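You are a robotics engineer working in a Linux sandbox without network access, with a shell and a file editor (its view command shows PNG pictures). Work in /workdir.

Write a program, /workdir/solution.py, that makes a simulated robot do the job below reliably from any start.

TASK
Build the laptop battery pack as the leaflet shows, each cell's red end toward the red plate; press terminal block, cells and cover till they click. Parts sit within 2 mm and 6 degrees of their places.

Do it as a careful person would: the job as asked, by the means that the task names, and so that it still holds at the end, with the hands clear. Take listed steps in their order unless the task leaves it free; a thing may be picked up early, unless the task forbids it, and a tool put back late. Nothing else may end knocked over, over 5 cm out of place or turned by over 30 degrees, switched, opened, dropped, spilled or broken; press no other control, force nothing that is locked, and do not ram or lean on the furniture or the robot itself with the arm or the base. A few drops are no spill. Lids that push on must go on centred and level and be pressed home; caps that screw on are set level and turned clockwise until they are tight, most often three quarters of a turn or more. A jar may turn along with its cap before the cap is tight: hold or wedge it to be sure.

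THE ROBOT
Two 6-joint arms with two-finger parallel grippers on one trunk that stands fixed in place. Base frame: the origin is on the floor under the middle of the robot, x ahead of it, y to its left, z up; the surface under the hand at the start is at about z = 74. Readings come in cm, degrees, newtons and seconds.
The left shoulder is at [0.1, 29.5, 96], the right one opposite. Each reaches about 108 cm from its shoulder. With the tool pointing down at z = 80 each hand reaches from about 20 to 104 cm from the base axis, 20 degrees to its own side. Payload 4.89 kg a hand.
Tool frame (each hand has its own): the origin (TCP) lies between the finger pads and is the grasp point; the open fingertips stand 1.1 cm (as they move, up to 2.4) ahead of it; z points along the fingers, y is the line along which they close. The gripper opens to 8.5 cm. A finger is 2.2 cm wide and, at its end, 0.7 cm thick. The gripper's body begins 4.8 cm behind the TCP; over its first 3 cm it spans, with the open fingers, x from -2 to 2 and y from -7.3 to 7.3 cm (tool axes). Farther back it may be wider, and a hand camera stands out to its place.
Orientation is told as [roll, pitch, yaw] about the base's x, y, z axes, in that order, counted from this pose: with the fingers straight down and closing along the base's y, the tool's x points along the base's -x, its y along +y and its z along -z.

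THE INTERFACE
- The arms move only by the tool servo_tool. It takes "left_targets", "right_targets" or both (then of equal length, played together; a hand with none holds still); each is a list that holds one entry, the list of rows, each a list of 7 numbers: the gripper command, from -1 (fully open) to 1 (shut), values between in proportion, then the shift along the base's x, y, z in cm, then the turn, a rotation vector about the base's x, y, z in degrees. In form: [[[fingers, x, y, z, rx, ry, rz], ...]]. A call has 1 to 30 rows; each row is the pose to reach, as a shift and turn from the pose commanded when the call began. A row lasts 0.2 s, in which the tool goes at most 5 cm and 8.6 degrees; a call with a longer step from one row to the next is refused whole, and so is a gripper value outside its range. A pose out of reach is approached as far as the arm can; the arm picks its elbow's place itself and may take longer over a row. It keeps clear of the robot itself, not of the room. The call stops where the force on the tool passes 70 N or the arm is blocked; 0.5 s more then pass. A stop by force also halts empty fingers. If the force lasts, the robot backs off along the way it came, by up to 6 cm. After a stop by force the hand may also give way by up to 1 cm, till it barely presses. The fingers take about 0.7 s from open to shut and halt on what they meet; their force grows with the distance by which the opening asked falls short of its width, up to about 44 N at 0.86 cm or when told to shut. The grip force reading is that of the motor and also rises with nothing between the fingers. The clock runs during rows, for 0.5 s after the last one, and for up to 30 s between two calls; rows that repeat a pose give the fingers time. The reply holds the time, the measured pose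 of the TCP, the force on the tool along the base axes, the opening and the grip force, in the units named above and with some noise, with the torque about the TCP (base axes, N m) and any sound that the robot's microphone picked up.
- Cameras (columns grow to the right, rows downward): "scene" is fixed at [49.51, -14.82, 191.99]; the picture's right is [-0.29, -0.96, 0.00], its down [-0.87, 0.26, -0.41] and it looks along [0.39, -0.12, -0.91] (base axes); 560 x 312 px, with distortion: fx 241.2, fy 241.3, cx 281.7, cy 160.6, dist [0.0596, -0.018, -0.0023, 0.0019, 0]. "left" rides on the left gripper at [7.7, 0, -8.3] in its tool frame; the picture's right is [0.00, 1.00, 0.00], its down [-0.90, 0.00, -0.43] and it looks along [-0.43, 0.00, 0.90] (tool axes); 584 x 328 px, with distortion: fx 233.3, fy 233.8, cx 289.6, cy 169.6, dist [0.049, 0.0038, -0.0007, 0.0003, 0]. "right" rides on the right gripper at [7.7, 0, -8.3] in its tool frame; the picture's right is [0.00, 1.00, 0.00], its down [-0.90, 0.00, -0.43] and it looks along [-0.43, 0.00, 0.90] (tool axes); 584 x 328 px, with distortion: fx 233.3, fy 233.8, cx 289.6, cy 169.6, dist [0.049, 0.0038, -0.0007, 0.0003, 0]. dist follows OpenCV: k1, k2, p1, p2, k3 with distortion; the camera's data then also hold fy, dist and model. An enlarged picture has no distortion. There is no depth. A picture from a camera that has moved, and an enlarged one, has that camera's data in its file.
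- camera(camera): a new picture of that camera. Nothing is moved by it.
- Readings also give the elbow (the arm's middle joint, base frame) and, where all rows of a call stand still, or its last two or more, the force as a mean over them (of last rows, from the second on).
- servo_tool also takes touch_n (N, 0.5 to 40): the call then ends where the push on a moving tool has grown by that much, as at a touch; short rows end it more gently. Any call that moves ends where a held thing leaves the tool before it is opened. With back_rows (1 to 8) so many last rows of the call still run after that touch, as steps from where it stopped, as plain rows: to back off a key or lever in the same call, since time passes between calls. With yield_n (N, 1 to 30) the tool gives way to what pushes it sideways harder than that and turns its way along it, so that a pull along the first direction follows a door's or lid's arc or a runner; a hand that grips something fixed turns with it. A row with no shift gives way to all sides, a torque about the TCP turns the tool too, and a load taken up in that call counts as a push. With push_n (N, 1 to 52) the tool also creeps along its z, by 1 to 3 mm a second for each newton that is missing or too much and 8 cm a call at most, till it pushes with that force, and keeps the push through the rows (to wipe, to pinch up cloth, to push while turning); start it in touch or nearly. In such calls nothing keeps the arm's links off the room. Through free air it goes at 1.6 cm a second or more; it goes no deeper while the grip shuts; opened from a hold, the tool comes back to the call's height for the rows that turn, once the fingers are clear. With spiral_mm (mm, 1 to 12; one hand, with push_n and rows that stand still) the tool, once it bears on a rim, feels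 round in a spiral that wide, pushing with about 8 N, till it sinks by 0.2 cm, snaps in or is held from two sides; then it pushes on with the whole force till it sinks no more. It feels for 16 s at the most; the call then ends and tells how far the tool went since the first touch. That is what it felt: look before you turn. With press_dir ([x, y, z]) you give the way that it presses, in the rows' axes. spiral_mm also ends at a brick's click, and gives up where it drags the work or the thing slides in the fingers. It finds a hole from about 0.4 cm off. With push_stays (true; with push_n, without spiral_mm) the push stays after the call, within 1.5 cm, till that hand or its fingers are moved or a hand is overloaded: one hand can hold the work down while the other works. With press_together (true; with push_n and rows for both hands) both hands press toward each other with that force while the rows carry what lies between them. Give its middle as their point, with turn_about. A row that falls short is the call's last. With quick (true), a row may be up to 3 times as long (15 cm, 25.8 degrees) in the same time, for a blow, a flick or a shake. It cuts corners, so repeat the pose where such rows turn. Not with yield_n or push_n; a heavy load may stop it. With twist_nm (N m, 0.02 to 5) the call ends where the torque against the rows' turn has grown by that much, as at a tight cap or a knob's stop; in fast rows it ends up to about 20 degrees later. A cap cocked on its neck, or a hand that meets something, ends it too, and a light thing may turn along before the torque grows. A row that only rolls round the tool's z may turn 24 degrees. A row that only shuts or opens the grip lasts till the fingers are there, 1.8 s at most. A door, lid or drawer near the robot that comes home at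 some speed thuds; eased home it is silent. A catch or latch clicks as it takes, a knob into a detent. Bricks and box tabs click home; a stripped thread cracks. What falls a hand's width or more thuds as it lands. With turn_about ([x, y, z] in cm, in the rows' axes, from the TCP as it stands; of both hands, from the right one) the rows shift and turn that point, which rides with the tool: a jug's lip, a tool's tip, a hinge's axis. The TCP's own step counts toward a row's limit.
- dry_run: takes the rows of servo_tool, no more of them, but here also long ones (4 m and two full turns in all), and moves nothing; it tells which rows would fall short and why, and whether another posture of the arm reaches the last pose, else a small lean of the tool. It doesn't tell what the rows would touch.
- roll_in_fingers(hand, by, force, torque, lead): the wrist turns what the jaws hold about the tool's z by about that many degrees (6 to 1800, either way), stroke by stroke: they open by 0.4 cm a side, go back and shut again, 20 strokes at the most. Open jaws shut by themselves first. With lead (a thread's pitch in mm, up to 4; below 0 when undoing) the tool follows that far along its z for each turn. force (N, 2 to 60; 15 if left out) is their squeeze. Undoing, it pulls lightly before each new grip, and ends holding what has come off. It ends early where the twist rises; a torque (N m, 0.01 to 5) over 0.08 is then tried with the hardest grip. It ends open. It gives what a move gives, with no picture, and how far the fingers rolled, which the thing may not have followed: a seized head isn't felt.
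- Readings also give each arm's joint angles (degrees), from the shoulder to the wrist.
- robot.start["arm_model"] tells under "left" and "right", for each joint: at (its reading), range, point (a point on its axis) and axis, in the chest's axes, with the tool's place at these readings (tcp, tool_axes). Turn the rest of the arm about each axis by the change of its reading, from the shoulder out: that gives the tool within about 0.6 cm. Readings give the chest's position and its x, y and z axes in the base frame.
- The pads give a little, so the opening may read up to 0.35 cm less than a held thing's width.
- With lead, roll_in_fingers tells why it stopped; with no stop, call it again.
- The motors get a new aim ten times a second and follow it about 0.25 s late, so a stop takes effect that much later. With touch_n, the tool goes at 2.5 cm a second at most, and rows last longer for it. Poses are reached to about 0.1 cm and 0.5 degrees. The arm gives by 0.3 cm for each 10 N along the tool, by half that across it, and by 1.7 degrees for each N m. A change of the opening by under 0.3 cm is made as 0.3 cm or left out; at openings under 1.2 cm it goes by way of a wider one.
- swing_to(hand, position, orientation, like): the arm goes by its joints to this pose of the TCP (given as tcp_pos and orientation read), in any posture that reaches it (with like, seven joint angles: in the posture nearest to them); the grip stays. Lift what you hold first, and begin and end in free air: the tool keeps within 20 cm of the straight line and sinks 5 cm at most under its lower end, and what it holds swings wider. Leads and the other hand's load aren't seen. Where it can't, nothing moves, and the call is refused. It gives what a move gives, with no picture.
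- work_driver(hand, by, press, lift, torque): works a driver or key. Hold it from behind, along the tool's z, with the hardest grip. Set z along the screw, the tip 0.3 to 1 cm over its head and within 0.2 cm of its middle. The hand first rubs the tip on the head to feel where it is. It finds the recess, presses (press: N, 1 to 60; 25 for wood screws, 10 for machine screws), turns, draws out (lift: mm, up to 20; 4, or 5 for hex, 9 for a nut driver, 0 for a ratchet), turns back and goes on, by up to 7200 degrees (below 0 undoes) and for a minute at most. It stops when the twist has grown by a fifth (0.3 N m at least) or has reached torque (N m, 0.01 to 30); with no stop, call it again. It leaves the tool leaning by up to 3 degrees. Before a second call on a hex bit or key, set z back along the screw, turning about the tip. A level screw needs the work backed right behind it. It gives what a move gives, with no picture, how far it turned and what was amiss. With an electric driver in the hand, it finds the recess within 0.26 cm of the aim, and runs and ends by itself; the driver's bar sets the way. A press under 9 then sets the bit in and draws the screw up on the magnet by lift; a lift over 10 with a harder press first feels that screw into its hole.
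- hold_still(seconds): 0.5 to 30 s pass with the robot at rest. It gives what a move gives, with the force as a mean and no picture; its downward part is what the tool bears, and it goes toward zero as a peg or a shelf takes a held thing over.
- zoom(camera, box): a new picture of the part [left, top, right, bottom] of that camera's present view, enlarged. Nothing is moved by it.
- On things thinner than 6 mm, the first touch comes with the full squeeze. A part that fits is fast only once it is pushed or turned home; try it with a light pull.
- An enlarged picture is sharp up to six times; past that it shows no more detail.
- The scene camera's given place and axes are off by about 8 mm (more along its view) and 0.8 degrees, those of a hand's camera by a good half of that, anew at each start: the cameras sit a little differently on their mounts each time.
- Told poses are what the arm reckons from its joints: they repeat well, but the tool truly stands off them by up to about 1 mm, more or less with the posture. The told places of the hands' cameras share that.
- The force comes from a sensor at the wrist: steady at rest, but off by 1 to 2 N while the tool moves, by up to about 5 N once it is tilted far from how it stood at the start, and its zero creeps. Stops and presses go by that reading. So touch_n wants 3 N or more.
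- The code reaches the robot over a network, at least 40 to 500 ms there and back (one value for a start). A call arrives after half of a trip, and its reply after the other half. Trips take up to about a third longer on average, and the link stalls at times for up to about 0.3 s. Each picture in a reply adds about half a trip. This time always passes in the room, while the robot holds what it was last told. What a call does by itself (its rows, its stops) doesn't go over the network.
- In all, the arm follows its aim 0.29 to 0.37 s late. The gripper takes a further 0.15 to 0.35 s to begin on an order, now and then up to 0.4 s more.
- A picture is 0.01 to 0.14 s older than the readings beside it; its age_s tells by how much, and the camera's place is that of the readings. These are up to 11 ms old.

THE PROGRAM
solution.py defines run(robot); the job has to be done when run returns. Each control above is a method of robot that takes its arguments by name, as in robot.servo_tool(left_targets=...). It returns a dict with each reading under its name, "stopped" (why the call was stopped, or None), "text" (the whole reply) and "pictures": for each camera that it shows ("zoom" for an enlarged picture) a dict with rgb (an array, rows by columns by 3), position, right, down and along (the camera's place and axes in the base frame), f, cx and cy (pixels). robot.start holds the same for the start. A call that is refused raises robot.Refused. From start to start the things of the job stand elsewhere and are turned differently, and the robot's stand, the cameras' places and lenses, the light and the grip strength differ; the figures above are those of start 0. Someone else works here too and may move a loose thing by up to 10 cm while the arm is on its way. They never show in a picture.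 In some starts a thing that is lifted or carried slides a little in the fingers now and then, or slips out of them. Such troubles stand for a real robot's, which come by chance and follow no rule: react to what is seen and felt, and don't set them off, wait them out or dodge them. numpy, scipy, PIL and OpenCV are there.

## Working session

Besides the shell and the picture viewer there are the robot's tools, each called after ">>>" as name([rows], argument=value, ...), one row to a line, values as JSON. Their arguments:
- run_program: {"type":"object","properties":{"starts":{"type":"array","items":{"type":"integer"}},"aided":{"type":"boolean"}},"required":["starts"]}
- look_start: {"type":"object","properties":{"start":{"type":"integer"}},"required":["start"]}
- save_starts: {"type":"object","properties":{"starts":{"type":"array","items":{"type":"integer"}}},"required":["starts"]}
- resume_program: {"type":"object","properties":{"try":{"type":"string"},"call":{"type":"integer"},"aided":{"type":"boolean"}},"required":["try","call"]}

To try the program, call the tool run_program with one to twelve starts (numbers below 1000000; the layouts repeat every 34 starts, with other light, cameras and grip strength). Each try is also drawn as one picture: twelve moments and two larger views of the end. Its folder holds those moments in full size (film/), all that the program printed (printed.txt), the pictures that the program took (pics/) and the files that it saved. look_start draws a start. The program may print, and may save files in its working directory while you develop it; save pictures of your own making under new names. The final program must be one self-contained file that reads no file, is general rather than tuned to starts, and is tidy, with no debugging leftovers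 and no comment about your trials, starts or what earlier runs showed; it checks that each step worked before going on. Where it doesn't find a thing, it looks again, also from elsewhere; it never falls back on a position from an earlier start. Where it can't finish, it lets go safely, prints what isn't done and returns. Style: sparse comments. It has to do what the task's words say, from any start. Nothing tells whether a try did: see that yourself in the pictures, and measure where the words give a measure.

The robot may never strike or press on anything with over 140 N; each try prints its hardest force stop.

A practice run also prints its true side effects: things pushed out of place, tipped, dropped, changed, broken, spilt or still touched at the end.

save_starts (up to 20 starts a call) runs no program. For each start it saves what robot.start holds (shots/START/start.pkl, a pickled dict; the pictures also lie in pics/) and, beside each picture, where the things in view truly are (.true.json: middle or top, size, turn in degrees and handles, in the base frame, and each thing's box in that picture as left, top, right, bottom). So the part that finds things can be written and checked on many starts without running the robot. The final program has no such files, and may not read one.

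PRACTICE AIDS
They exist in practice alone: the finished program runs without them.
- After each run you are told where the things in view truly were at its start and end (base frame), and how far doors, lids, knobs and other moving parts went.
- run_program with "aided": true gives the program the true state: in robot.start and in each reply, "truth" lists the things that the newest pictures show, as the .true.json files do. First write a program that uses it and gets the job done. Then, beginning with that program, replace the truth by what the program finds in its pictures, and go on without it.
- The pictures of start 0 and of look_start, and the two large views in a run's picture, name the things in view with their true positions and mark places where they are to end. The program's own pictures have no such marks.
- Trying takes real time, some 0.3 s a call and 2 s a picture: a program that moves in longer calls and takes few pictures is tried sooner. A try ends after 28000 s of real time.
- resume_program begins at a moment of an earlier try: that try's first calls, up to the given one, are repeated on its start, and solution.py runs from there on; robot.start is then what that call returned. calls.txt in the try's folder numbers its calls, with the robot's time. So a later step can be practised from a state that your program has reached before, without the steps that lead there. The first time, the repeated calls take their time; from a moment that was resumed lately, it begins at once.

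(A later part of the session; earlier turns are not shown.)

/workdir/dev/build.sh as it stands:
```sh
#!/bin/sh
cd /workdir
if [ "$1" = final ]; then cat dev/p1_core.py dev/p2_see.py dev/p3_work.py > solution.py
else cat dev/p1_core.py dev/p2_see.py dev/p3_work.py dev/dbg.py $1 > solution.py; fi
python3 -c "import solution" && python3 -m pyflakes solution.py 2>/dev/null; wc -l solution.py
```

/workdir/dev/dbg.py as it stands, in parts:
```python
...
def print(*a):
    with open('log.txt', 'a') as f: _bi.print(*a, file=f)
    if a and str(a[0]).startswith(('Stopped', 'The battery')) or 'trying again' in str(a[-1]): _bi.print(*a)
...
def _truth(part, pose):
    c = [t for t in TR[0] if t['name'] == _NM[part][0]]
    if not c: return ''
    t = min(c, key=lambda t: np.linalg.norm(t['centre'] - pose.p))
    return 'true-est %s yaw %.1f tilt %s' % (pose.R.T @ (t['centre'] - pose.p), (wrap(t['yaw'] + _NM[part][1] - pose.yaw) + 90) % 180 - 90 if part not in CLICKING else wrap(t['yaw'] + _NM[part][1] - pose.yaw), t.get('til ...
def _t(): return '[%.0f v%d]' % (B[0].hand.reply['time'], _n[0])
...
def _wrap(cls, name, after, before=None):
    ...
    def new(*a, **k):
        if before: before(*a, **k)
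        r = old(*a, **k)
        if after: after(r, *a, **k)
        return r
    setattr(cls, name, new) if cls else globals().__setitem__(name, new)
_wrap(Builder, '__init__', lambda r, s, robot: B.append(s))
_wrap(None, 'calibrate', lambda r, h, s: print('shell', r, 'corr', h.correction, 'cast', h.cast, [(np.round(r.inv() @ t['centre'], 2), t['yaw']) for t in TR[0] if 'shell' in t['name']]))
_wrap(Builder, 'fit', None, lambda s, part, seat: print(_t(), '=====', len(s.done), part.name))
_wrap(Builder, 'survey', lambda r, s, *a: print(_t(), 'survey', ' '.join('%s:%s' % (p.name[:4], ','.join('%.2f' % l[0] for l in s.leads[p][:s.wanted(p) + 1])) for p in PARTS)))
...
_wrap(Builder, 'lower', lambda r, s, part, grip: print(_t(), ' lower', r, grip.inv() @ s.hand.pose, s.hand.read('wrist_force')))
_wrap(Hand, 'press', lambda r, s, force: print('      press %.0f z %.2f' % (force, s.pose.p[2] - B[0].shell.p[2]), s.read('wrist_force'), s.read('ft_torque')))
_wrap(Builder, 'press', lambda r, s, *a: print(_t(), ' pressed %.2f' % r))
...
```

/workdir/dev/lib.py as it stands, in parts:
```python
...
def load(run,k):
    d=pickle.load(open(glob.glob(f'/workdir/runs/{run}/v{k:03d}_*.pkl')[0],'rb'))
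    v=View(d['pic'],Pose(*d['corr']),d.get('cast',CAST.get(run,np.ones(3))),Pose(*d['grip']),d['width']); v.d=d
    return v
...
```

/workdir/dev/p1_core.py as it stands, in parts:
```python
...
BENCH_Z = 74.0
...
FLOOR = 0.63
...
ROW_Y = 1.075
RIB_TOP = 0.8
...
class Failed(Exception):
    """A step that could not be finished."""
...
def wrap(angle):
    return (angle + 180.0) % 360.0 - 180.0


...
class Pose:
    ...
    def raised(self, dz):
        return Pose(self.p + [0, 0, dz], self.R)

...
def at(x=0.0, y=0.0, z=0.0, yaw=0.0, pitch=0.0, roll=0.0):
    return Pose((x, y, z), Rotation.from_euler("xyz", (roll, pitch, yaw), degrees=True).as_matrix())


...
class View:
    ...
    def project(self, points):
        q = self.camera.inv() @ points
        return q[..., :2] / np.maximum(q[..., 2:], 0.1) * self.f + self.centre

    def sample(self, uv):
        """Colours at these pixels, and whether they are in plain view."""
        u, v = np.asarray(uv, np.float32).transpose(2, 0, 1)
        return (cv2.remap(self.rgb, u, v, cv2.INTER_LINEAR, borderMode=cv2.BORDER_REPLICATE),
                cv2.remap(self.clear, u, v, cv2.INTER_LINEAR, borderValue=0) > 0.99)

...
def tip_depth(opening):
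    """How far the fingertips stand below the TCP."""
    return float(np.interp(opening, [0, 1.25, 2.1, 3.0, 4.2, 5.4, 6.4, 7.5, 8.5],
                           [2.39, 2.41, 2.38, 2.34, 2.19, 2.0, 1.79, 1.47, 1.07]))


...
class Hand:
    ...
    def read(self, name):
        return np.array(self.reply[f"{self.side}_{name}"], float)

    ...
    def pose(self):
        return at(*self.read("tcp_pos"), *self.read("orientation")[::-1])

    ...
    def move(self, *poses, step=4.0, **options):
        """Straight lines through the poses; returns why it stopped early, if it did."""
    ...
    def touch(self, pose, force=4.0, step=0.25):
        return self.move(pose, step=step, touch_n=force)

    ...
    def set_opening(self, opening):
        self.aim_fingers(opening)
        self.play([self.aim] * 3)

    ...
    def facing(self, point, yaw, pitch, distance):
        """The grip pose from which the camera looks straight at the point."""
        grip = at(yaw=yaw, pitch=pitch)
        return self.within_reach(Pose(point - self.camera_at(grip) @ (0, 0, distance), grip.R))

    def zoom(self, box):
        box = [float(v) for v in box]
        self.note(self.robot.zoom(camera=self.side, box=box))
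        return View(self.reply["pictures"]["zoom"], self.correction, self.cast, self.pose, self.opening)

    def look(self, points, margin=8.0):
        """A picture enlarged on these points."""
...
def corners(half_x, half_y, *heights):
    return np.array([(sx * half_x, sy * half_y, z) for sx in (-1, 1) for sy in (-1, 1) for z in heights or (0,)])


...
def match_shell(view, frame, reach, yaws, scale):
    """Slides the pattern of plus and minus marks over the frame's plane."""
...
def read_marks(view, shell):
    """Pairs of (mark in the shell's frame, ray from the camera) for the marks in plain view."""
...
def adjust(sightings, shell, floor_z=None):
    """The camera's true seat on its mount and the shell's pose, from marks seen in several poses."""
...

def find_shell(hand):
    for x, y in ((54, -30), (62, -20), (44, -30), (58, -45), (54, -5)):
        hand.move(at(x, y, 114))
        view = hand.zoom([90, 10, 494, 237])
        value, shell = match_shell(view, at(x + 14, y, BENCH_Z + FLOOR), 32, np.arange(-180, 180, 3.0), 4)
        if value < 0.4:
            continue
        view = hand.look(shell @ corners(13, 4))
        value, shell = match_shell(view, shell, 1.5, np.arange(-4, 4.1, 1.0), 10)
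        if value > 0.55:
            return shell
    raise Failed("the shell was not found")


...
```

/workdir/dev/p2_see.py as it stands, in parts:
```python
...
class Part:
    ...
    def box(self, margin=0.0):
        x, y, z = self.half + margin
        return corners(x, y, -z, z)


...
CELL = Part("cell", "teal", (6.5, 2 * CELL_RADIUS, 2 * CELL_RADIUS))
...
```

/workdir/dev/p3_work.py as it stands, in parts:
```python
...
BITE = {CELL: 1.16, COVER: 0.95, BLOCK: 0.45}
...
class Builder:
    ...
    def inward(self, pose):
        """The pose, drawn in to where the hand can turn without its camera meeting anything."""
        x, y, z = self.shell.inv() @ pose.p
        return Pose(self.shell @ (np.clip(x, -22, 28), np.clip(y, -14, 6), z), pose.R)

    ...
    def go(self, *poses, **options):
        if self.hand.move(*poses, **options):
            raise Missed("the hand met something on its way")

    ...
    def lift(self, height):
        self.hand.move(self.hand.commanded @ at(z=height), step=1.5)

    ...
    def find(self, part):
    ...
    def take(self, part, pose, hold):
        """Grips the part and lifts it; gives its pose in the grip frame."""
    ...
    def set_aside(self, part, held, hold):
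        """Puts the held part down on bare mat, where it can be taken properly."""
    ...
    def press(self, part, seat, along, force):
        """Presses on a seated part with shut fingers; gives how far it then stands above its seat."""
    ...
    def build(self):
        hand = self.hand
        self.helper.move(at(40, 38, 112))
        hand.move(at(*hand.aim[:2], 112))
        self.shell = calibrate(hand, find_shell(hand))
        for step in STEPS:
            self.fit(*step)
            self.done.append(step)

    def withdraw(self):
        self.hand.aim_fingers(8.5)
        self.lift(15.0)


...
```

View /tmp/m.png

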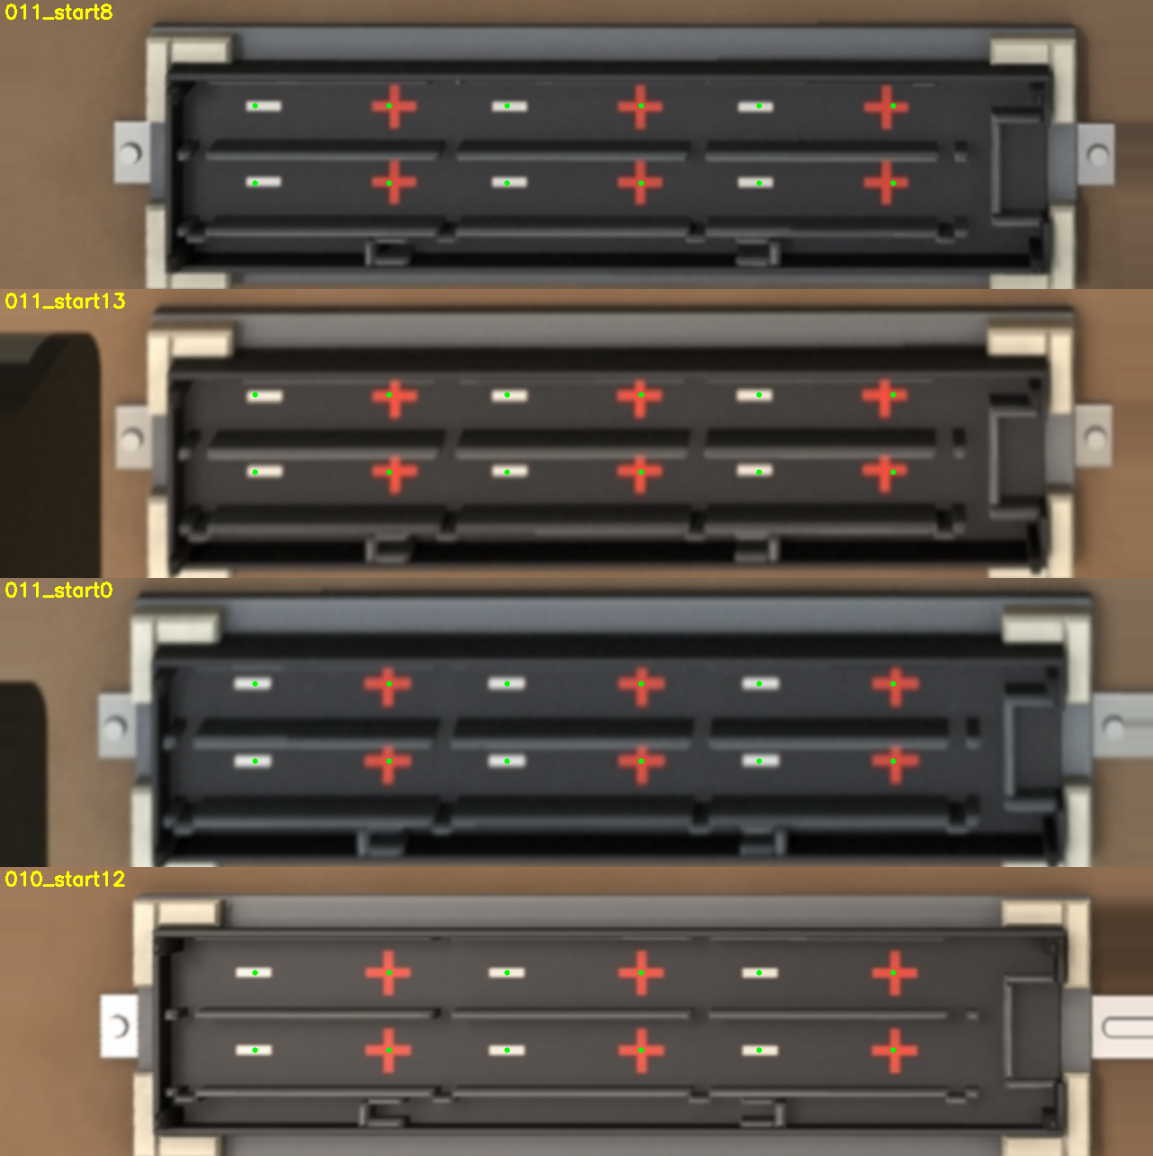

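```bash
cd /workdir/dev; python3 - <<'EOF'
s=open('p1_core.py').read()
a=s.index('def find_shell(hand):')
s=s[:a]+'''def match_near(view, shell):
    """The marks' best match near this pose, at any height, since the camera's own is in doubt."""
    return max((match_shell(view, shell.raised(dz), 2.4, np.arange(-3, 3.1, 1.0), 8) for dz in np.arange(-1.5, 1.6, 0.3)),
               key=lambda match: match[0])


def sight_marks(views, shell):
    """Corrects the views' cameras by the marks; gives the sightings and their scatter."""
    planes = [match_near(view, shell)[1] for view in views]
    for _ in range(2):
        sightings = [(view.told, read_marks(view, plane)) for view, plane in zip(views, planes)]
        sightings = [(told, marks) for told, marks in sightings if len(marks) >= 4]
        if len(sightings) < 5:
            return sightings, np.inf
        correction, found, scatter = adjust(sightings, shell)
        planes = [found] * len(views)
        for view in views:
            view.camera = view.told @ correction
    return sightings, scatter


def find_shell(hand):
    """Yields rough poses of the shell, each from another outlook."""
    for x, y in ((54, -30), (62, -20), (44, -30), (58, -45), (54, -5), (50, -20)):
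        hand.move(at(x, y, 114))
        view = hand.zoom([90, 10, 494, 237])
        value, shell = match_shell(view, at(x + 14, y, BENCH_Z + FLOOR), 32, np.arange(-180, 180, 3.0), 4)
        if value > 0.4 and match_near(hand.look(shell @ corners(13, 4)), shell)[0] > 0.6:
            yield shell


def calibrate(hand):
    """Finds the shell's pose, and with it the camera's seat and colour cast."""
    for shell in find_shell(hand):
        across = min((wrap(shell.yaw + turn) for turn in (-90, 90)), key=abs)
        views = []
        for x, turn, pitch, distance in ((0, 90, 25, 22), (0, 90, 0, 18), (-8, 0, 0, 16), (0, 0, 0, 17), (8, 0, 0, 16),
                                         (0, -90, 0, 18), (0, -90, 25, 22), (0, 0, -20, 24)):
            if not hand.move(hand.facing(shell @ (x, 0, 0), across + turn, pitch, distance)):
                views.append(hand.look(shell @ (corners(10.5, 2.5) if turn == 0 else corners(7, 2.5))))
        sightings, scatter = sight_marks(views, shell)
        if scatter < 0.05:
            break
    else:
        raise Failed("the shell was not found")
    hand.correction, shell, _ = adjust(sightings, shell)
    floor = shell @ np.array([[(x, y, 0) for x in (-7, 0, 7)] for y in (-ROW_Y, ROW_Y)])
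    greys = np.concatenate([rgb[seen] for rgb, seen in (view.sample(view.project(floor)) for view in views)])
    hand.cast = np.median(greys / greys[:, 1:2], axis=0) / (1.01, 1.0, 1.02)
    rib = at(*shell.p[:2], shell.p[2] + RIB_TOP + tip_depth(0), across)
    hand.set_opening(0)
    hand.move(rib.raised(4.0), rib.raised(1.0))
    touched = hand.touch(rib.raised(-0.9), 3.0, 0.2)
    if touched:
        hand.press(4.0)
    floor_z = shell.p[2] + hand.pose.p[2] - rib.p[2]
    hand.move(rib.raised(5))
    if touched and abs(floor_z - shell.p[2]) < 0.4:
        hand.correction, shell, _ = adjust(sightings, shell, floor_z)
    return shell
'''
open('p1_core.py','w').write(s)
s=open('p3_work.py').read()
s=s.replace("calibrate(hand, find_shell(hand))","calibrate(hand)")
open('p3_work.py','w').write(s)
s=open('dbg.py').read()
s=s.replace('''        if before: before(*a, **k)
        r = old(*a, **k)
        if after: after(r, *a, **k)
        return r''','''        try:
            if before: before(*a, **k)
        except Exception as e: print('dbg error', name, repr(e))
        r = old(*a, **k)
        try:
            if after: after(r, *a, **k)
        except Exception as e: print('dbg error', name, repr(e))
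        return r''')
s=s.replace("lambda r, h, s: print('shell'","lambda r, h: print('shell'")
s=s.replace("s.pose.p[2] - B[0].shell.p[2]","s.pose.p[2] - (B[0].shell.p[2] if B[0].shell else 74.63)")
open('dbg.py','w').write(s)
EOF
cat > t_cal.py <<'EOF'
exec(open('/workdir/dev/lib.py').read())
import time
for run in sys.argv[1:]:
    t0=time.time()
    v=load(run,1)
    x,y=v.grip.p[:2]
    value, shell = match_shell(v, at(x + 14, y, BENCH_Z + FLOOR), 32, np.arange(-180, 180, 3.0), 4)
    print(run,'%.2f %.2f'%(value,match_near(load(run,2),shell)[0]), end=' ')
    views=[load(run,k) for k in range(3,11)]
    print(np.array([match_near(v,shell)[0] for v in views]),end=' ')
    s,sc=sight_marks(views,shell)
    c,sh,_=adjust(s,shell)
    print([len(m) for _,m in s],'%.3f'%sc,'\n    ',c,sh,[ (t['centre'],t['yaw']) for t in v.d['truth'] if 'shell' in t['name']],'%.1fs'%(time.time()-t0))
EOF
python3 t_cal.py $(cd ../runs; ls -d 011*)
```

```text
011_start0 0.90 0.86 [0.73 0.66 0.85 0.83 0.81 0.68 0.64 0.8 ] [8, 8, 11, 12, 12, 8, 8, 6] 0.009 
     (-0.04 0.07 0.52 | -0.6 -0.1 0.0) (82.06 -22.01 74.85 | 0.0 0.0 -90.0) [] 6.2s
011_start1 0.90 0.88 [0.72 0.65 0.84 0.82 0.82 0.68 0.66 0.82] [8, 8, 12, 12, 12, 8, 8, 6] 0.010 
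     (0.11 -0.23 -0.43 | -0.7 -0.5 -0.2) (71.95 -22.05 74.81 | 0.0 0.0 -90.0) [([72.5, -23.0, 75.2], -90.0)] 5.9s
011_start13 0.81 0.85 [0.71 0.72 0.86 0.82 0.81 0.68 0.64 0.81] [8, 8, 12, 12, 12, 8, 8, 6] 0.010 
     (-0.44 0.15 -1.52 | -0.1 0.0 0.0) (82.02 -21.99 74.71 | 0.0 0.0 -90.2) [] 5.8s
011_start16 0.81 0.83 [0.67 0.63 0.8  0.81 0.79 0.67 0.63 0.78] [8, 8, 12, 12, 12, 8, 8, 6] 0.008 
     (-0.16 -0.06 -0.26 | -0.4 0.4 -0.2) (82.03 -22.02 74.75 | 0.0 0.0 -89.9) [] 5.9s
011_start2 0.80 0.84 [0.69 0.62 0.8  0.8  0.79 0.64 0.62 0.78] [8, 8, 11, 12, 12, 8, 8, 6] 0.008 
     (-0.04 0.06 0.23 | -0.0 -0.5 0.1) (76.95 -22.06 74.64 | 0.0 0.0 -90.0) [] 6.0s
011_start3 0.83 0.82 [0.68 0.68 0.84 0.81 0.81 0.73 0.69 0.78] [8, 8, 12, 12, 12, 8, 8, 6] 0.014 
     (0.01 0.14 -0.52 | -0.8 0.3 -0.1) (81.92 -27.04 74.67 | 0.0 0.0 -90.0) [] 5.8s
011_start4 0.89 0.85 [0.68 0.61 0.83 0.82 0.81 0.65 0.63 0.8 ] [8, 8, 11, 12, 12, 8, 8, 6] 0.012 
     (-0.40 -0.26 0.21 | -0.1 0.1 0.2) (82.07 -21.98 74.78 | 0.0 0.0 -90.0) [] 5.9s
011_start6 0.84 0.83 [0.65 0.61 0.79 0.78 0.77 0.65 0.61 0.8 ] [8, 8, 11, 12, 12, 8, 8, 6] 0.011 
     (0.26 0.17 0.38 | 0.0 -0.2 0.4) (72.11 -27.01 74.77 | 0.0 0.0 -90.0) [([72.5, -28.0, 75.2], -90.0)] 5.8s
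011_start7 0.86 0.84 [0.65 0.58 0.81 0.82 0.77 0.65 0.67 0.8 ] [8, 8, 11, 12, 12, 8, 8, 6] 0.010 
     (-0.23 -0.31 0.14 | 0.4 -0.2 0.4) (77.10 -22.06 74.71 | 0.0 0.0 -90.0) [] 5.8s
011_start8 0.81 0.87 [0.73 0.62 0.86 0.85 0.85 0.66 0.66 0.82] [8, 8, 12, 12, 12, 8, 8, 6] 0.008 
     (-0.07 -0.48 -1.60 | 0.1 0.1 -0.1) (66.95 -21.95 74.66 | 0.0 0.0 -89.8) [([67.5, -23.0, 75.2], -90.0)] 5.9s
```

```bash
cd /workdir/dev; sed -i 's/for dz in np.arange(-1.5, 1.6, 0.3))/for dz in np.arange(-2.1, 2.2, 0.3))/; s/match_shell(view, shell.raised(dz), 2.4,/match_shell(view, shell.raised(dz), 3.0,/' p1_core.py; python3 t_cal.py 011_start8 011_start7; ./build.sh
```

```text
011_start8 0.81 0.87 [0.74 0.62 0.86 0.85 0.85 0.66 0.67 0.82] [8, 8, 12, 12, 12, 8, 8, 6] 0.008 
     (-0.07 -0.48 -1.60 | 0.1 0.1 -0.1) (66.95 -21.95 74.66 | 0.0 0.0 -89.8) [([67.5, -23.0, 75.2], -90.0)] 10.8s
011_start7 0.86 0.84 [0.65 0.58 0.81 0.82 0.77 0.65 0.67 0.8 ] [8, 8, 11, 12, 12, 8, 8, 6] 0.010 
     (-0.23 -0.31 0.14 | 0.4 -0.2 0.4) (77.10 -22.06 74.71 | 0.0 0.0 -90.0) [] 11.0s
1265 solution.py
```

>>> run_program(starts=[8,13,0], aided=true)

```text
start 8: the program ran to its end; ended at 582 s after 300 calls; force stops 0; side effects: none; picture: runs/012_start8/film.png
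truly, at the start (base frame, cm): blue minus plate middle [58.1, -9.3, 75.4], turned -90.0 degrees; yellow link plate middle [58.2, -15.7, 75.4], turned -90.0 degrees; yellow link plate middle [58.1, -6.1, 75.4], turned -90.0 degrees; red plus plate middle [58.2, -12.5, 75.4], turned -90.0 degrees; protection board middle [58.1, -2.9, 75.3], turned 0.0 degrees; white terminal block middle [73.7, -28.0, 74.7], turned 44.0 degrees; lithium cell middle [55.2, -24.1, 75.4], turned -1.0 degrees; lithium cell middle [48.3, -34.7, 75.2], turned -17.0 degrees; lithium cell middle [56.7, -53.5, 74.9], turned -146.0 degrees; lithium cell middle [48.0, -17.1, 74.9], turned 125.0 degrees; lithium cell middle [71.9, -39.7, 74.9], turned -177.0 degrees; lithium cell middle [54.8, -41.1, 75.4], turned -1.0 degrees; battery pack cover middle [81.6, -18.7, 74.6], turned -92.0 degrees; cell cradle middle [55.0, -32.5, 74.5], turned -91.0 degrees; battery pack shell middle [67.5, -23.0, 75.2], turned -90.0 degrees; slotted parts stand middle [58.1, -9.3, 74.5], turned -90.0 degrees
truly, at the end (base frame, cm): blue minus plate middle [67.2, -11.5, 75.5], turned -90.0 degrees; yellow link plate middle [67.2, -25.5, 75.5], turned -90.0 degrees; yellow link plate middle [67.2, -18.4, 75.5], turned -90.0 degrees; red plus plate middle [67.2, -32.5, 75.5], turned -89.0 degrees; protection board middle [69.7, -22.0, 75.5], turned -90.0 degrees; white terminal block middle [67.6, -34.7, 75.4], turned -90.0 degrees; lithium cell middle [66.0, -15.0, 75.6], turned -90.0 degrees; lithium cell middle [66.0, -22.0, 75.6], turned -90.0 degrees; lithium cell middle [68.2, -15.0, 75.6], turned -90.0 degrees; battery pack cover middle [67.6, -23.0, 76.1], turned -90.0 degrees; battery pack shell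 middle [67.6, -23.0, 75.2], turned -90.0 degrees; cell cradle middle [55.0, -32.5, 74.5], turned -91.0 degrees; slotted parts stand middle [58.1, -9.3, 74.5], turned -90.0 degrees; battery leaflet middle [98.0, -26.7, 87.3], turned -94.0 degrees
The battery pack is built.

start 13: the program ran to its end; ended at 599 s after 353 calls; force stops 0; side effects: none; picture: runs/012_start13/film.png
truly, at the start (base frame, cm): blue minus plate middle [72.0, -8.6, 75.4], turned -83.0 degrees; yellow link plate middle [72.8, -14.9, 75.4], turned -83.0 degrees; yellow link plate middle [71.6, -5.4, 75.4], turned -83.0 degrees; red plus plate middle [72.4, -11.7, 75.4], turned -83.0 degrees; protection board middle [71.2, -2.2, 75.3], turned 7.0 degrees; white terminal block middle [92.8, -37.8, 74.7], turned 106.0 degrees; lithium cell middle [62.7, -24.2, 74.9], turned -91.0 degrees; lithium cell middle [62.6, -36.1, 74.9], turned -98.0 degrees; lithium cell middle [67.2, -21.9, 74.9], turned 97.0 degrees; lithium cell middle [87.9, -44.8, 74.9], turned -115.0 degrees; lithium cell middle [69.9, -34.8, 75.4], turned -110.0 degrees; lithium cell middle [74.9, -56.4, 74.9], turned 155.0 degrees; battery pack cover middle [94.0, -20.1, 74.6], turned -76.0 degrees; laptop drive middle [32.0, -60.0, 90.3], turned -83.0 degrees; cell cradle middle [70.1, -36.3, 74.5], turned -93.0 degrees; slotted parts stand middle [72.0, -8.6, 74.5], turned -83.0 degrees
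truly, at the end (base frame, cm): blue minus plate middle [82.2, -11.5, 75.5], turned -90.0 degrees; yellow link plate middle [82.2, -18.4, 75.5], turned -90.0 degrees; yellow link plate middle [82.1, -25.4, 75.5], turned -90.0 degrees; red plus plate middle [82.2, -32.5, 75.5], turned -90.0 degrees; protection board middle [84.8, -22.0, 75.5], turned 90.0 degrees; white terminal block middle [82.6, -34.7, 75.4], turned -90.0 degrees; lithium cell middle [81.0, -15.0, 75.6], turned -90.0 degrees; lithium cell middle [83.2, -15.0, 75.6], turned -90.0 degrees; lithium cell middle [81.0, -29.0, 75.6], turned -90.0 degrees; lithium cell middle [83.2, -29.0, 75.6], turned -90.0 degrees; lithium cell middle [83.2, -22.0, 75.6], turned -90.0 degrees; battery pack cover middle [82.6, -23.0, 76.1], turned -90.0 degrees; battery pack shell middle [82.6, -23.0, 75.2], turned -90.0 degrees; slotted parts stand middle [72.0, -8.6, 74.5], turned -83.0 degrees; cell cradle middle [70.1, -36.3, 74.5], turned -93.0 degrees; battery leaflet middle [114.8, -20.2, 87.3], turned -92.0 degrees
The battery pack is built.

start 0: the program ran to its end; ended at 719 s after 392 calls; force stops 0; side effects: bp cell1 on the floor; picture: runs/012_start0/film.png
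truly, at the start (base frame, cm): blue minus plate middle [73.9, -8.3, 75.4], turned -87.0 degrees; yellow link plate middle [74.2, -14.7, 75.4], turned -87.0 degrees; yellow link plate middle [73.8, -5.1, 75.4], turned -87.0 degrees; red plus plate middle [74.1, -11.5, 75.4], turned -87.0 degrees; protection board middle [73.7, -1.9, 75.3], turned 3.0 degrees; white terminal block middle [76.5, 3.9, 74.7], turned -22.0 degrees; lithium cell middle [62.2, -39.7, 74.9], turned 87.0 degrees; lithium cell middle [70.8, -22.1, 74.9], turned 50.0 degrees; lithium cell middle [71.0, -36.4, 75.4], turned 6.0 degrees; lithium cell middle [92.5, -44.0, 74.9], turned -167.0 degrees; lithium cell middle [73.6, -58.1, 74.9], turned -32.0 degrees; lithium cell middle [76.7, -42.4, 75.3], turned -173.0 degrees; battery pack cover middle [92.0, -15.5, 74.6], turned -91.0 degrees; laptop drive middle [32.0, -60.0, 90.3], turned -83.0 degrees; wireless card middle [48.0, -73.0, 90.1], turned -83.0 degrees; cell cradle middle [71.2, -38.0, 74.5], turned -84.0 degrees
truly, at the end (base frame, cm): blue minus plate middle [82.1, -11.5, 75.5], turned -90.0 degrees; yellow link plate middle [82.1, -25.6, 75.5], turned -90.0 degrees; yellow link plate middle [82.1, -18.6, 75.5], turned -90.0 degrees; red plus plate middle [82.0, -32.6, 75.5], turned -90.0 degrees; protection board middle [84.7, -22.1, 75.5], turned 90.0 degrees; white terminal block middle [82.4, -34.8, 75.4], turned -90.0 degrees; lithium cell middle [83.1, -22.0, 75.6], turned -91.0 degrees; lithium cell middle [24.0, -13.8, 0.9], turned 102.0 degrees; lithium cell middle [81.0, -15.0, 75.6], turned -90.0 degrees; lithium cell middle [80.9, -22.0, 75.6], turned -90.0 degrees; lithium cell middle [83.1, -15.0, 75.6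], turned -90.0 degrees; lithium cell middle [83.1, -29.0, 75.6], turned -90.0 degrees; battery pack cover middle [92.0, -15.5, 74.6], turned -91.0 degrees; battery leaflet middle [111.2, -24.5, 87.3], turned -86.0 degrees; battery pack shell middle [82.5, -23.0, 75.2], turned -90.0 degrees; slotted parts stand middle [73.9, -8.3, 74.5], turned -87.0 degrees
the cell slipped out of the fingers - trying again
the cell slipped out of the fingers - trying again
the cell slipped out of the fingers - trying again
Stopped: the cell was not found. Not fitted: cell, cover
```

```bash
cd /workdir/runs; grep -n "=====" 012_start0/log.txt | head -20; awk '/===== 6/,0' 012_start0/log.txt | cut -c1-220 | grep -n -B12 -A12 "slipped" | head -150
```

```text
3:[47 v10] ===== 0 plus plate
13:[93 v19] ===== 1 minus plate
22:[121 v24] ===== 2 link plate
31:[150 v29] ===== 3 link plate
40:[179 v34] ===== 4 protection board
49:[209 v39] ===== 5 terminal block
70:[301 v59] ===== 6 cell
81:[336 v63] ===== 7 cell
107:[455 v79] ===== 8 cell
127:[528 v91] ===== 9 cell
138:[563 v95] ===== 10 cell
149:[600 v99] ===== 11 cell
6-[321 v62]  inhand (0.01 -0.02 0.01 | -0.0 0.0 0.1) true-est [ 0.06 -0.02 -0.27] yaw -0.0 tilt 2
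7-[324 v62]  lower True (-0.03 0.01 1.18 | -0.3 -0.1 0.1) [ 0.3 -0.6 -0.6]
8-      ! [334]  ['heard: snap']
9-      press 26 z 4.06 [-5.5 -3.2 27.5] [0.1  0.14 0.02]
10-[335 v62]  pressed -0.16
11-[336 v63]  sits True (-0.01 0.01 -0.02 | 0.0 0.2 -0.2) 0.67 true-est [-0.03 -0.03 -0.18] yaw -0.0 tilt 4
12-[336 v63] ===== 7 cell
13-[343 v64]  rec1 (17.76 -19.78 0.30 | 0.0 0.2 177.2) 0.83 true-est [ 0.1   0.09 -0.26] yaw -0.3 tilt 0
14-[346 v65]  rec2 (17.75 -19.79 0.28 | 0.0 0.6 177.3) 0.83 true-est [ 0.09  0.08 -0.24] yaw -0.3 tilt 0
15-[346 v65]  hold (-0.00 0.00 2.14 | 0.0 0.0 0.0) open 3.22 True yaw 87
16-[353 v65]  taken 1.82
17-      ! [354] stopped in row 4 (right hand): the held thing left the tool; the commanded pose is now the measured one []
18:the cell slipped out of the fingers - trying again
19-[366 v69] survey plus:0.48 minu: link: prot:0.53 term:0.85 cell:0.99,0.99,0.98,0.97,0.95,0.52 cove:0.58,0.47
20-[376 v70]  rec1 (0.19 -11.23 0.46 | 0.0 4.3 142.5) 0.87 true-est [ 0.11  0.1  -0.41] yaw -2.6 tilt 0
21-[378 v71]  rec2 (0.10 -11.27 0.30 | 0.0 1.5 140.7) 0.89 true-est [ 0.04  0.02 -0.26] yaw -0.7 tilt 0
22-[378 v71]  hold (-0.00 0.00 2.14 | 0.0 0.0 0.0) open 3.22 True yaw 51
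23-[385 v71]  taken 1.85
24-      ! [391] stopped in row 26 (right hand): the held thing left the tool; the commanded pose is now the measured one []
25:the cell slipped out of the fingers - trying again
26-      ! [393]  ['heard: thud']
27-[403 v75] survey plus:0.50 minu: link: prot:0.54 term:0.84 cell:0.99,0.98,0.97,0.97,0.52,0.28 cove:0.57,0.48
28-[415 v76]  rec1 (17.92 -17.22 0.27 | 0.0 -0.7 177.6) 1.00 true-est [ 0.06  0.05 -0.23] yaw 0.4 tilt 6
29-[422 v77]  rec2 (17.94 -17.25 0.22 | 0.0 -0.1 177.9) 0.92 true-est [ 0.08  0.02 -0.18] yaw 0.0 tilt 6
30-[422 v77]  hold (0.00 0.00 2.14 | 0.0 0.0 0.0) open 3.22 True yaw 88
31-[430 v77]  taken 1.85
32-[439 v78]  inhand (0.01 -0.01 0.01 | -0.0 0.0 0.2) true-est [ 0.04 -0.03 -0.22] yaw -0.7 tilt 5
33-[443 v78]  lower True (0.03 0.01 1.20 | -0.0 0.0 -0.3) [ 0.6 -0.9 -0.6]
34-      ! [452]  ['heard: snap']
35-      press 26 z 4.06 [-4.5 -2.8 24. ] [0.13 0.12 0.01]
36-[454 v78]  pressed -0.16
37-[455 v79]  sits True (-0.03 0.01 -0.01 | 0.0 0.1 -0.5) 0.64 true-est [-0.04  0.02 -0.18] yaw 0.0 tilt 7
38-[455 v79] ===== 8 cell
39-[459 v80]  rec1 (20.34 -5.37 0.69 | 0.0 -7.6 -83.2) 0.93 true-est [-0.    0.02 -0.26] yaw 0.2 tilt 7
40-[462 v81]  rec2 (20.38 -5.31 0.59 | -0.0 -6.3 -82.6) 0.99 true-est [ 0.06 -0.03 -0.16] yaw -0.4 tilt 7
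41-[464 v82]  rec3 (20.39 -5.31 0.59 | -0.0 -6.5 -82.6) 0.99 true-est [ 0.06 -0.04 -0.16] yaw -0.4 tilt 7
42-[464 v82]  hold (-0.00 0.00 2.14 | 0.0 0.0 180.0) open 3.22 True yaw 7
43-[472 v82]  taken 1.85
44-      ! [473] stopped in row 5 (right hand): the held thing left the tool; the commanded pose is now the measured one []
45:the cell slipped out of the fingers - trying again
46-[484 v86] survey plus:0.48 minu: link: prot:0.47 term:0.83 cell:0.98,0.98,0.96,0.51,0.26 cove:0.58,0.48
47-[495 v87]  rec1 (20.05 -5.58 0.71 | -0.0 -7.8 -79.2) 0.90 true-est [-0.02  0.01 -0.27] yaw 0.2 tilt 15
48-[498 v88]  rec2 (20.09 -5.52 0.60 | -0.0 -6.6 -78.5) 0.97 true-est [ 0.04 -0.04 -0.16] yaw -0.4 tilt 15
49-[500 v89]  rec3 (20.11 -5.52 0.59 | 0.0 -6.9 -78.7) 0.99 true-est [ 0.05 -0.06 -0.16] yaw -0.3 tilt 15
50-[500 v89]  hold (0.00 0.00 2.14 | 0.0 0.0 180.0) open 3.22 True yaw 11
51-[507 v89]  taken 1.82
52-[512 v90]  inhand (-0.02 -0.03 0.01 | 0.0 -0.0 0.0) true-est [ 0.02 -0.06 -0.13] yaw 0.1 tilt 15
53-[516 v90]  lower True (-0.05 0.01 1.18 | 0.1 0.1 -0.1) [ 0.7 -0.6 -0.6]
54-      ! [525]  ['heard: snap']
55-      press 26 z 4.08 [-4.1  0.  26. ] [ 0.14  0.2  -0.01]
56-[527 v90]  pressed -0.14
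57-[528 v91]  sits True (-0.02 0.01 0.00 | -0.0 -0.0 -0.1) 0.68 true-est [-0.04 -0.08 -0.18] yaw 0.1 tilt 15
```

View /workdir/runs/012_start0/film.png

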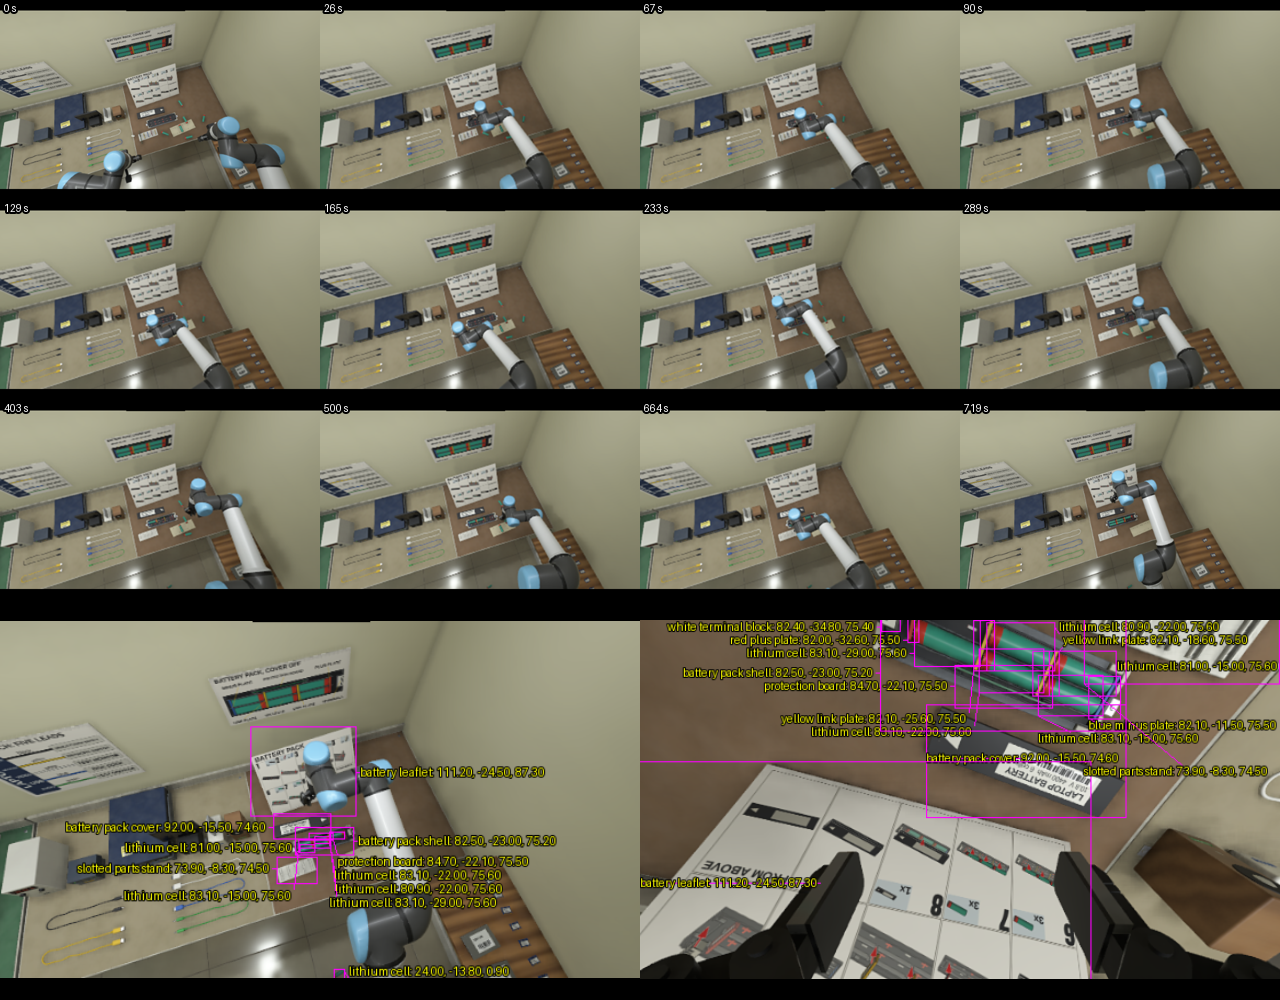

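```bash
cd /workdir/runs; ls 012_start0 | head -8; ls 012_start0/film; awk '$0 ~ / 3(8[3-9]|9[0-4])\./' 012_start0/calls.txt | cut -c1-400; cat 012_start0/printed.txt | head; sed -n 49,70p 012_start0/log.txt | cut -c1-200
```

```text
calls.txt
film
film.png
log.txt
pics
printed.txt
solution.py
v001_find_shell.pkl
00_0s.png
01_26s.png
02_67s.png
03_90s.png
04_129s.png
05_165s.png
06_233s.png
07_289s.png
08_403s.png
09_500s.png
10_664s.png
11_719s.png
222 383.8 s servo_tool
223 385.4 s servo_tool
224 391.3 s servo_tool
225 392.9 s servo_tool
the cell slipped out of the fingers - trying again
the cell slipped out of the fingers - trying again
the cell slipped out of the fingers - trying again
Stopped: the cell was not found. Not fitted: cell, cover
[209 v39] ===== 5 terminal block
[212 v40]  rec1 (-12.69 18.11 1.45 | -91.0 62.0 65.7) -0.71 true-est [-11.33  24.66   2.72] yaw 92.4 tilt 0
[222 v44] survey plus:0.40 minu: link: prot: term:0.85,0.81 cell:1.00,0.99,0.99,0.98,0.98,0.96,0.38 cove:0.58,0.50
[233 v45]  rec1 (-4.79 7.93 1.83 | 131.3 78.1 -134.7) 0.21 true-est [  7.02  21.34 -11.48] yaw -67.2 tilt 0
[236 v46]  rec1 (-12.17 17.69 1.61 | 132.8 8.9 21.5) 0.36 true-est [-20.84   7.64  15.68] yaw 136.6 tilt 0
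[238 v47]  rec2 (-12.58 17.34 1.83 | 34.1 -11.8 30.9) -0.72 true-est [-23.2   -9.08   9.55] yaw 127.2 tilt 0
[241 v48]  rec1 (-9.68 17.67 2.30 | 2.8 65.3 81.0) 0.35 true-est [ -8.46  11.21 -24.87] yaw 77.1 tilt 0
[243 v49]  rec2 (-9.81 17.84 1.83 | -71.0 68.2 71.6) -0.72 true-est [-8.34 27.32 -1.09] yaw 86.5 tilt 0
[246 v50]  rec1 (2.94 9.49 1.41 | 114.3 63.9 42.3) 0.60 true-est [-12.47 -29.85   4.45] yaw 115.8 tilt 0
[249 v51]  rec2 (3.58 9.27 1.47 | 77.1 56.5 164.7) 0.30 true-est [ 14.9   24.02 -17.27] yaw -6.6 tilt 0
[259 v55] survey plus:0.39 minu: link: prot: term:0.75,0.73 cell:1.00,0.99,0.98,0.98,0.98,0.63,0.35 cove:0.88,0.52
[269 v56]  rec1 (-25.96 -5.63 0.08 | -0.3 -0.1 157.4) 1.06 true-est [-0.04  0.04 -0.24] yaw 0.7 tilt 0
[271 v57]  rec2 (-25.95 -5.64 0.09 | -0.4 -0.3 157.4) 1.11 true-est [-0.03  0.03 -0.25] yaw 0.7 tilt 0
[271 v57]  hold (0.00 0.00 2.66 | 0.0 0.0 -90.0) open 4.00 True yaw -23
[278 v57]  taken 2.61
[285 v58]  inhand (-0.07 -0.02 0.01 | 0.0 -0.0 -0.0) true-est [ 0.    0.03 -0.13] yaw -0.3 tilt 0
[289 v58]  lower True (0.02 0.05 0.06 | -0.2 0.4 -0.1) [-0.1 -0.4  0.7]
      ! [298]  ['heard: snap']
      press 26 z 3.78 [-7.9 -1.2 27.4] [0.14 0.27 0.  ]
[300 v58]  pressed -0.11
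[301 v59]  sits True (0.02 -0.01 -0.00 | -0.7 -0.0 -0.3) 0.90 true-est [ 0.02  0.03 -0.21] yaw 0.1 tilt 0
[301 v59] ===== 6 cell
```

```bash
cd /workdir/runs; for s in 0 8 13; do head -2 012_start$s/log.txt | cut -c1-200; grep pressed 012_start$s/log.txt | awk '{printf "%s ", $NF}'; echo; grep -E "sits|lower|!" 012_start$s/log.txt | grep -v snap | cut -c1-150| head -30 | grep -v -E "sits True|lower True"; done; grep -E "sits|lower|inhand" 012_start8/log.txt | cut -c1-150 | head -20
```

```text
      press 4 z 3.42 [-0.8 -0.6  4.8] [0.07 0.03 0.01]
shell (82.06 -22.01 74.86 | 0.0 0.0 -90.1) corr (-0.02 0.10 0.48 | -0.5 -0.1 0.1) cast [0.97 1.   1.  ] [(array([0.99, 0.44, 0.34]), -90.0)]
-0.11 -0.16 -0.16 -0.14 -0.16 -0.14 
      ! [354] stopped in row 4 (right hand): the held thing left the tool; the commanded pose is now the measured one []
      ! [391] stopped in row 26 (right hand): the held thing left the tool; the commanded pose is now the measured one []
      ! [393]  ['heard: thud']
      ! [473] stopped in row 5 (right hand): the held thing left the tool; the commanded pose is now the measured one []
      ! [719]  ['right hand out of reach, approached as far as the arm can: row 10 (row 10: joint 3 at its end (1 is at the shoulder); short by 0.8 cm
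      press 4 z 3.21 [-1.3 -0.5  4.7] [ 0.03 -0.02  0.  ]
shell (66.95 -21.96 74.65 | 0.0 0.0 -89.8) corr (-0.07 -0.50 -1.59 | 0.1 0.1 -0.1) cast [0.99 1.   0.98] [(array([1.05, 0.55, 0.55]), -90.0)]
-0.11 -0.17 -0.17 -0.16 -0.17 -0.15 -0.13 -0.08 -0.13 -0.10 
      ! [263] stopped in row 3 (right hand): it sank and bears again, or is held from two sides; the commanded pose is now the measured one ['the righ
      press 4 z 3.31 [-0.4 -0.3  3.4] [ 0.03 -0.04  0.  ]
shell (82.02 -21.99 74.75 | 0.0 0.0 -90.1) corr (-0.45 0.16 -1.55 | -0.1 0.1 -0.0) cast [1.06 1.   0.92] [(array([1.01, 0.49, 0.45]), -90.0)]
-0.13 -0.16 -0.16 -0.18 -0.18 -0.17 -0.18 -0.12 -0.13 -0.12 
      ! [142] stopped in row 3 (right hand): it sank and bears again, or is held from two sides; the commanded pose is now the measured one ['the righ
      ! [306] stopped in row 3 (right hand): it sank and bears again, or is held from two sides; the commanded pose is now the measured one ['the righ
[91 v18]  inhand (-0.00 0.01 -0.00 | -0.0 -0.0 0.0) true-est [ 0.08 -0.13 -0.  ] yaw -0.1 tilt 2
[96 v18]  lower True (0.04 0.01 -0.01 | -0.1 0.1 -0.2) [0.  0.3 0.8]
[101 v19]  sits True (0.03 -0.02 0.01 | 0.5 -0.1 0.0) 0.89 true-est [ 0.05 -0.06 -0.  ] yaw -0.2 tilt 0
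[121 v23]  inhand (-0.01 0.04 -0.01 | -0.0 -0.0 0.0) true-est [ 0.12 -0.09  0.04] yaw 0.4 tilt 1
[126 v23]  lower True (0.02 0.04 0.03 | -0.2 0.2 -0.1) [-0.1  0.7  0.8]
[131 v24]  sits True (0.04 -0.02 0.01 | 0.1 -0.1 -0.2) 0.70 true-est [ 0.09 -0.05 -0.  ] yaw -0.3 tilt 0
[152 v28]  inhand (-0.00 0.09 -0.00 | 0.0 -0.0 -0.0) true-est [ 0.08 -0.08  0.08] yaw -0.2 tilt 2
[156 v28]  lower True (-0.02 -0.02 0.01 | 0.0 0.0 -0.0) [0.1 1.  1.3]
[161 v29]  sits True (0.00 -0.00 0.01 | 0.5 -0.1 0.1) 0.87 true-est [ 0.06 -0.06 -0.  ] yaw -0.2 tilt 0
[182 v33]  inhand (-0.01 0.04 -0.01 | -0.0 0.0 0.0) true-est [ 0.1  -0.09  0.02] yaw -0.2 tilt 1
[187 v33]  lower True (0.02 0.06 0.01 | -0.1 -0.0 -0.0) [-0.2  1.   0.6]
[192 v34]  sits True (-0.01 0.02 0.01 | -0.6 -0.1 0.0) 0.86 true-est [ 0.1  -0.06 -0.  ] yaw -0.2 tilt 0
[215 v38]  inhand (-0.01 -0.01 -0.00 | -0.0 0.0 0.1) true-est [-0.02  0.08  0.02] yaw -0.4 tilt 0
[220 v38]  lower True (-0.04 0.03 -0.03 | 0.1 -0.0 0.2) [-0.2  0.9  1. ]
[225 v39]  sits True (-0.00 0.07 -0.01 | -1.5 0.2 0.2) 0.54 true-est [-0.    0.09 -0.  ] yaw -0.2 tilt 0
[247 v42]  inhand (-0.03 0.01 -0.01 | 0.0 -0.0 0.0) true-est [ 0.07 -0.01  0.11] yaw -0.2 tilt 2
[263 v42]  lower True (0.19 0.03 0.03 | -0.4 -0.3 0.3) [-1.2  0.9  1.1]
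[276 v43]  sits True (0.01 -0.12 -0.00 | 0.1 0.0 0.2) 0.82 true-est [ 0.12 -0.21 -0.  ] yaw 0.8 tilt 0
[296 v46]  inhand (0.00 -0.01 -0.00 | -0.0 0.0 -0.0) true-est [0.09 0.07 0.09] yaw -0.1 tilt 1
[300 v46]  lower True (-0.00 -0.01 1.21 | -0.1 0.0 -0.1) [-0.8 -0.4  0.4]
```

```bash
cd /workdir/dev; cat > x_slide.py <<'EOF'

def run(robot):
    b = Builder(robot); hand = b.hand
    BITE[CELL] = 1.7
    b.helper.move(at(40, 38, 112)); hand.move(at(*hand.aim[:2], 112))
    b.shell = calibrate(hand)
    for k in range(12):
        part = CELL
        try:
            pose, hold = b.find(part)
            held = b.take(part, pose, hold)
            start = hand.commanded
            rel = []
            for p in (start.raised(1.5), b.inward(start).raised(2.5), b.inward(start).raised(2.5) @ at(yaw=40 if hand.aim[5] < 0 else -40), start.raised(1.5)):
                b.go(p, step=2.5)
                view = hand.look(hand.pose @ held @ part.box(0.6))
                print('   ', _t(), 'w %.2f' % hand.opening, _truth(part, view.grip @ held))
            b.set_aside(part, held, hold)
        except (Dropped, Missed) as t:
            print(_t(), 'TROUBLE', repr(t), 'w %.2f' % hand.opening)
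            b.lift(4.0); b.leads = None
    b.withdraw()
EOF
./build.sh dev/x_slide.py
```

```text
1287 solution.py
```

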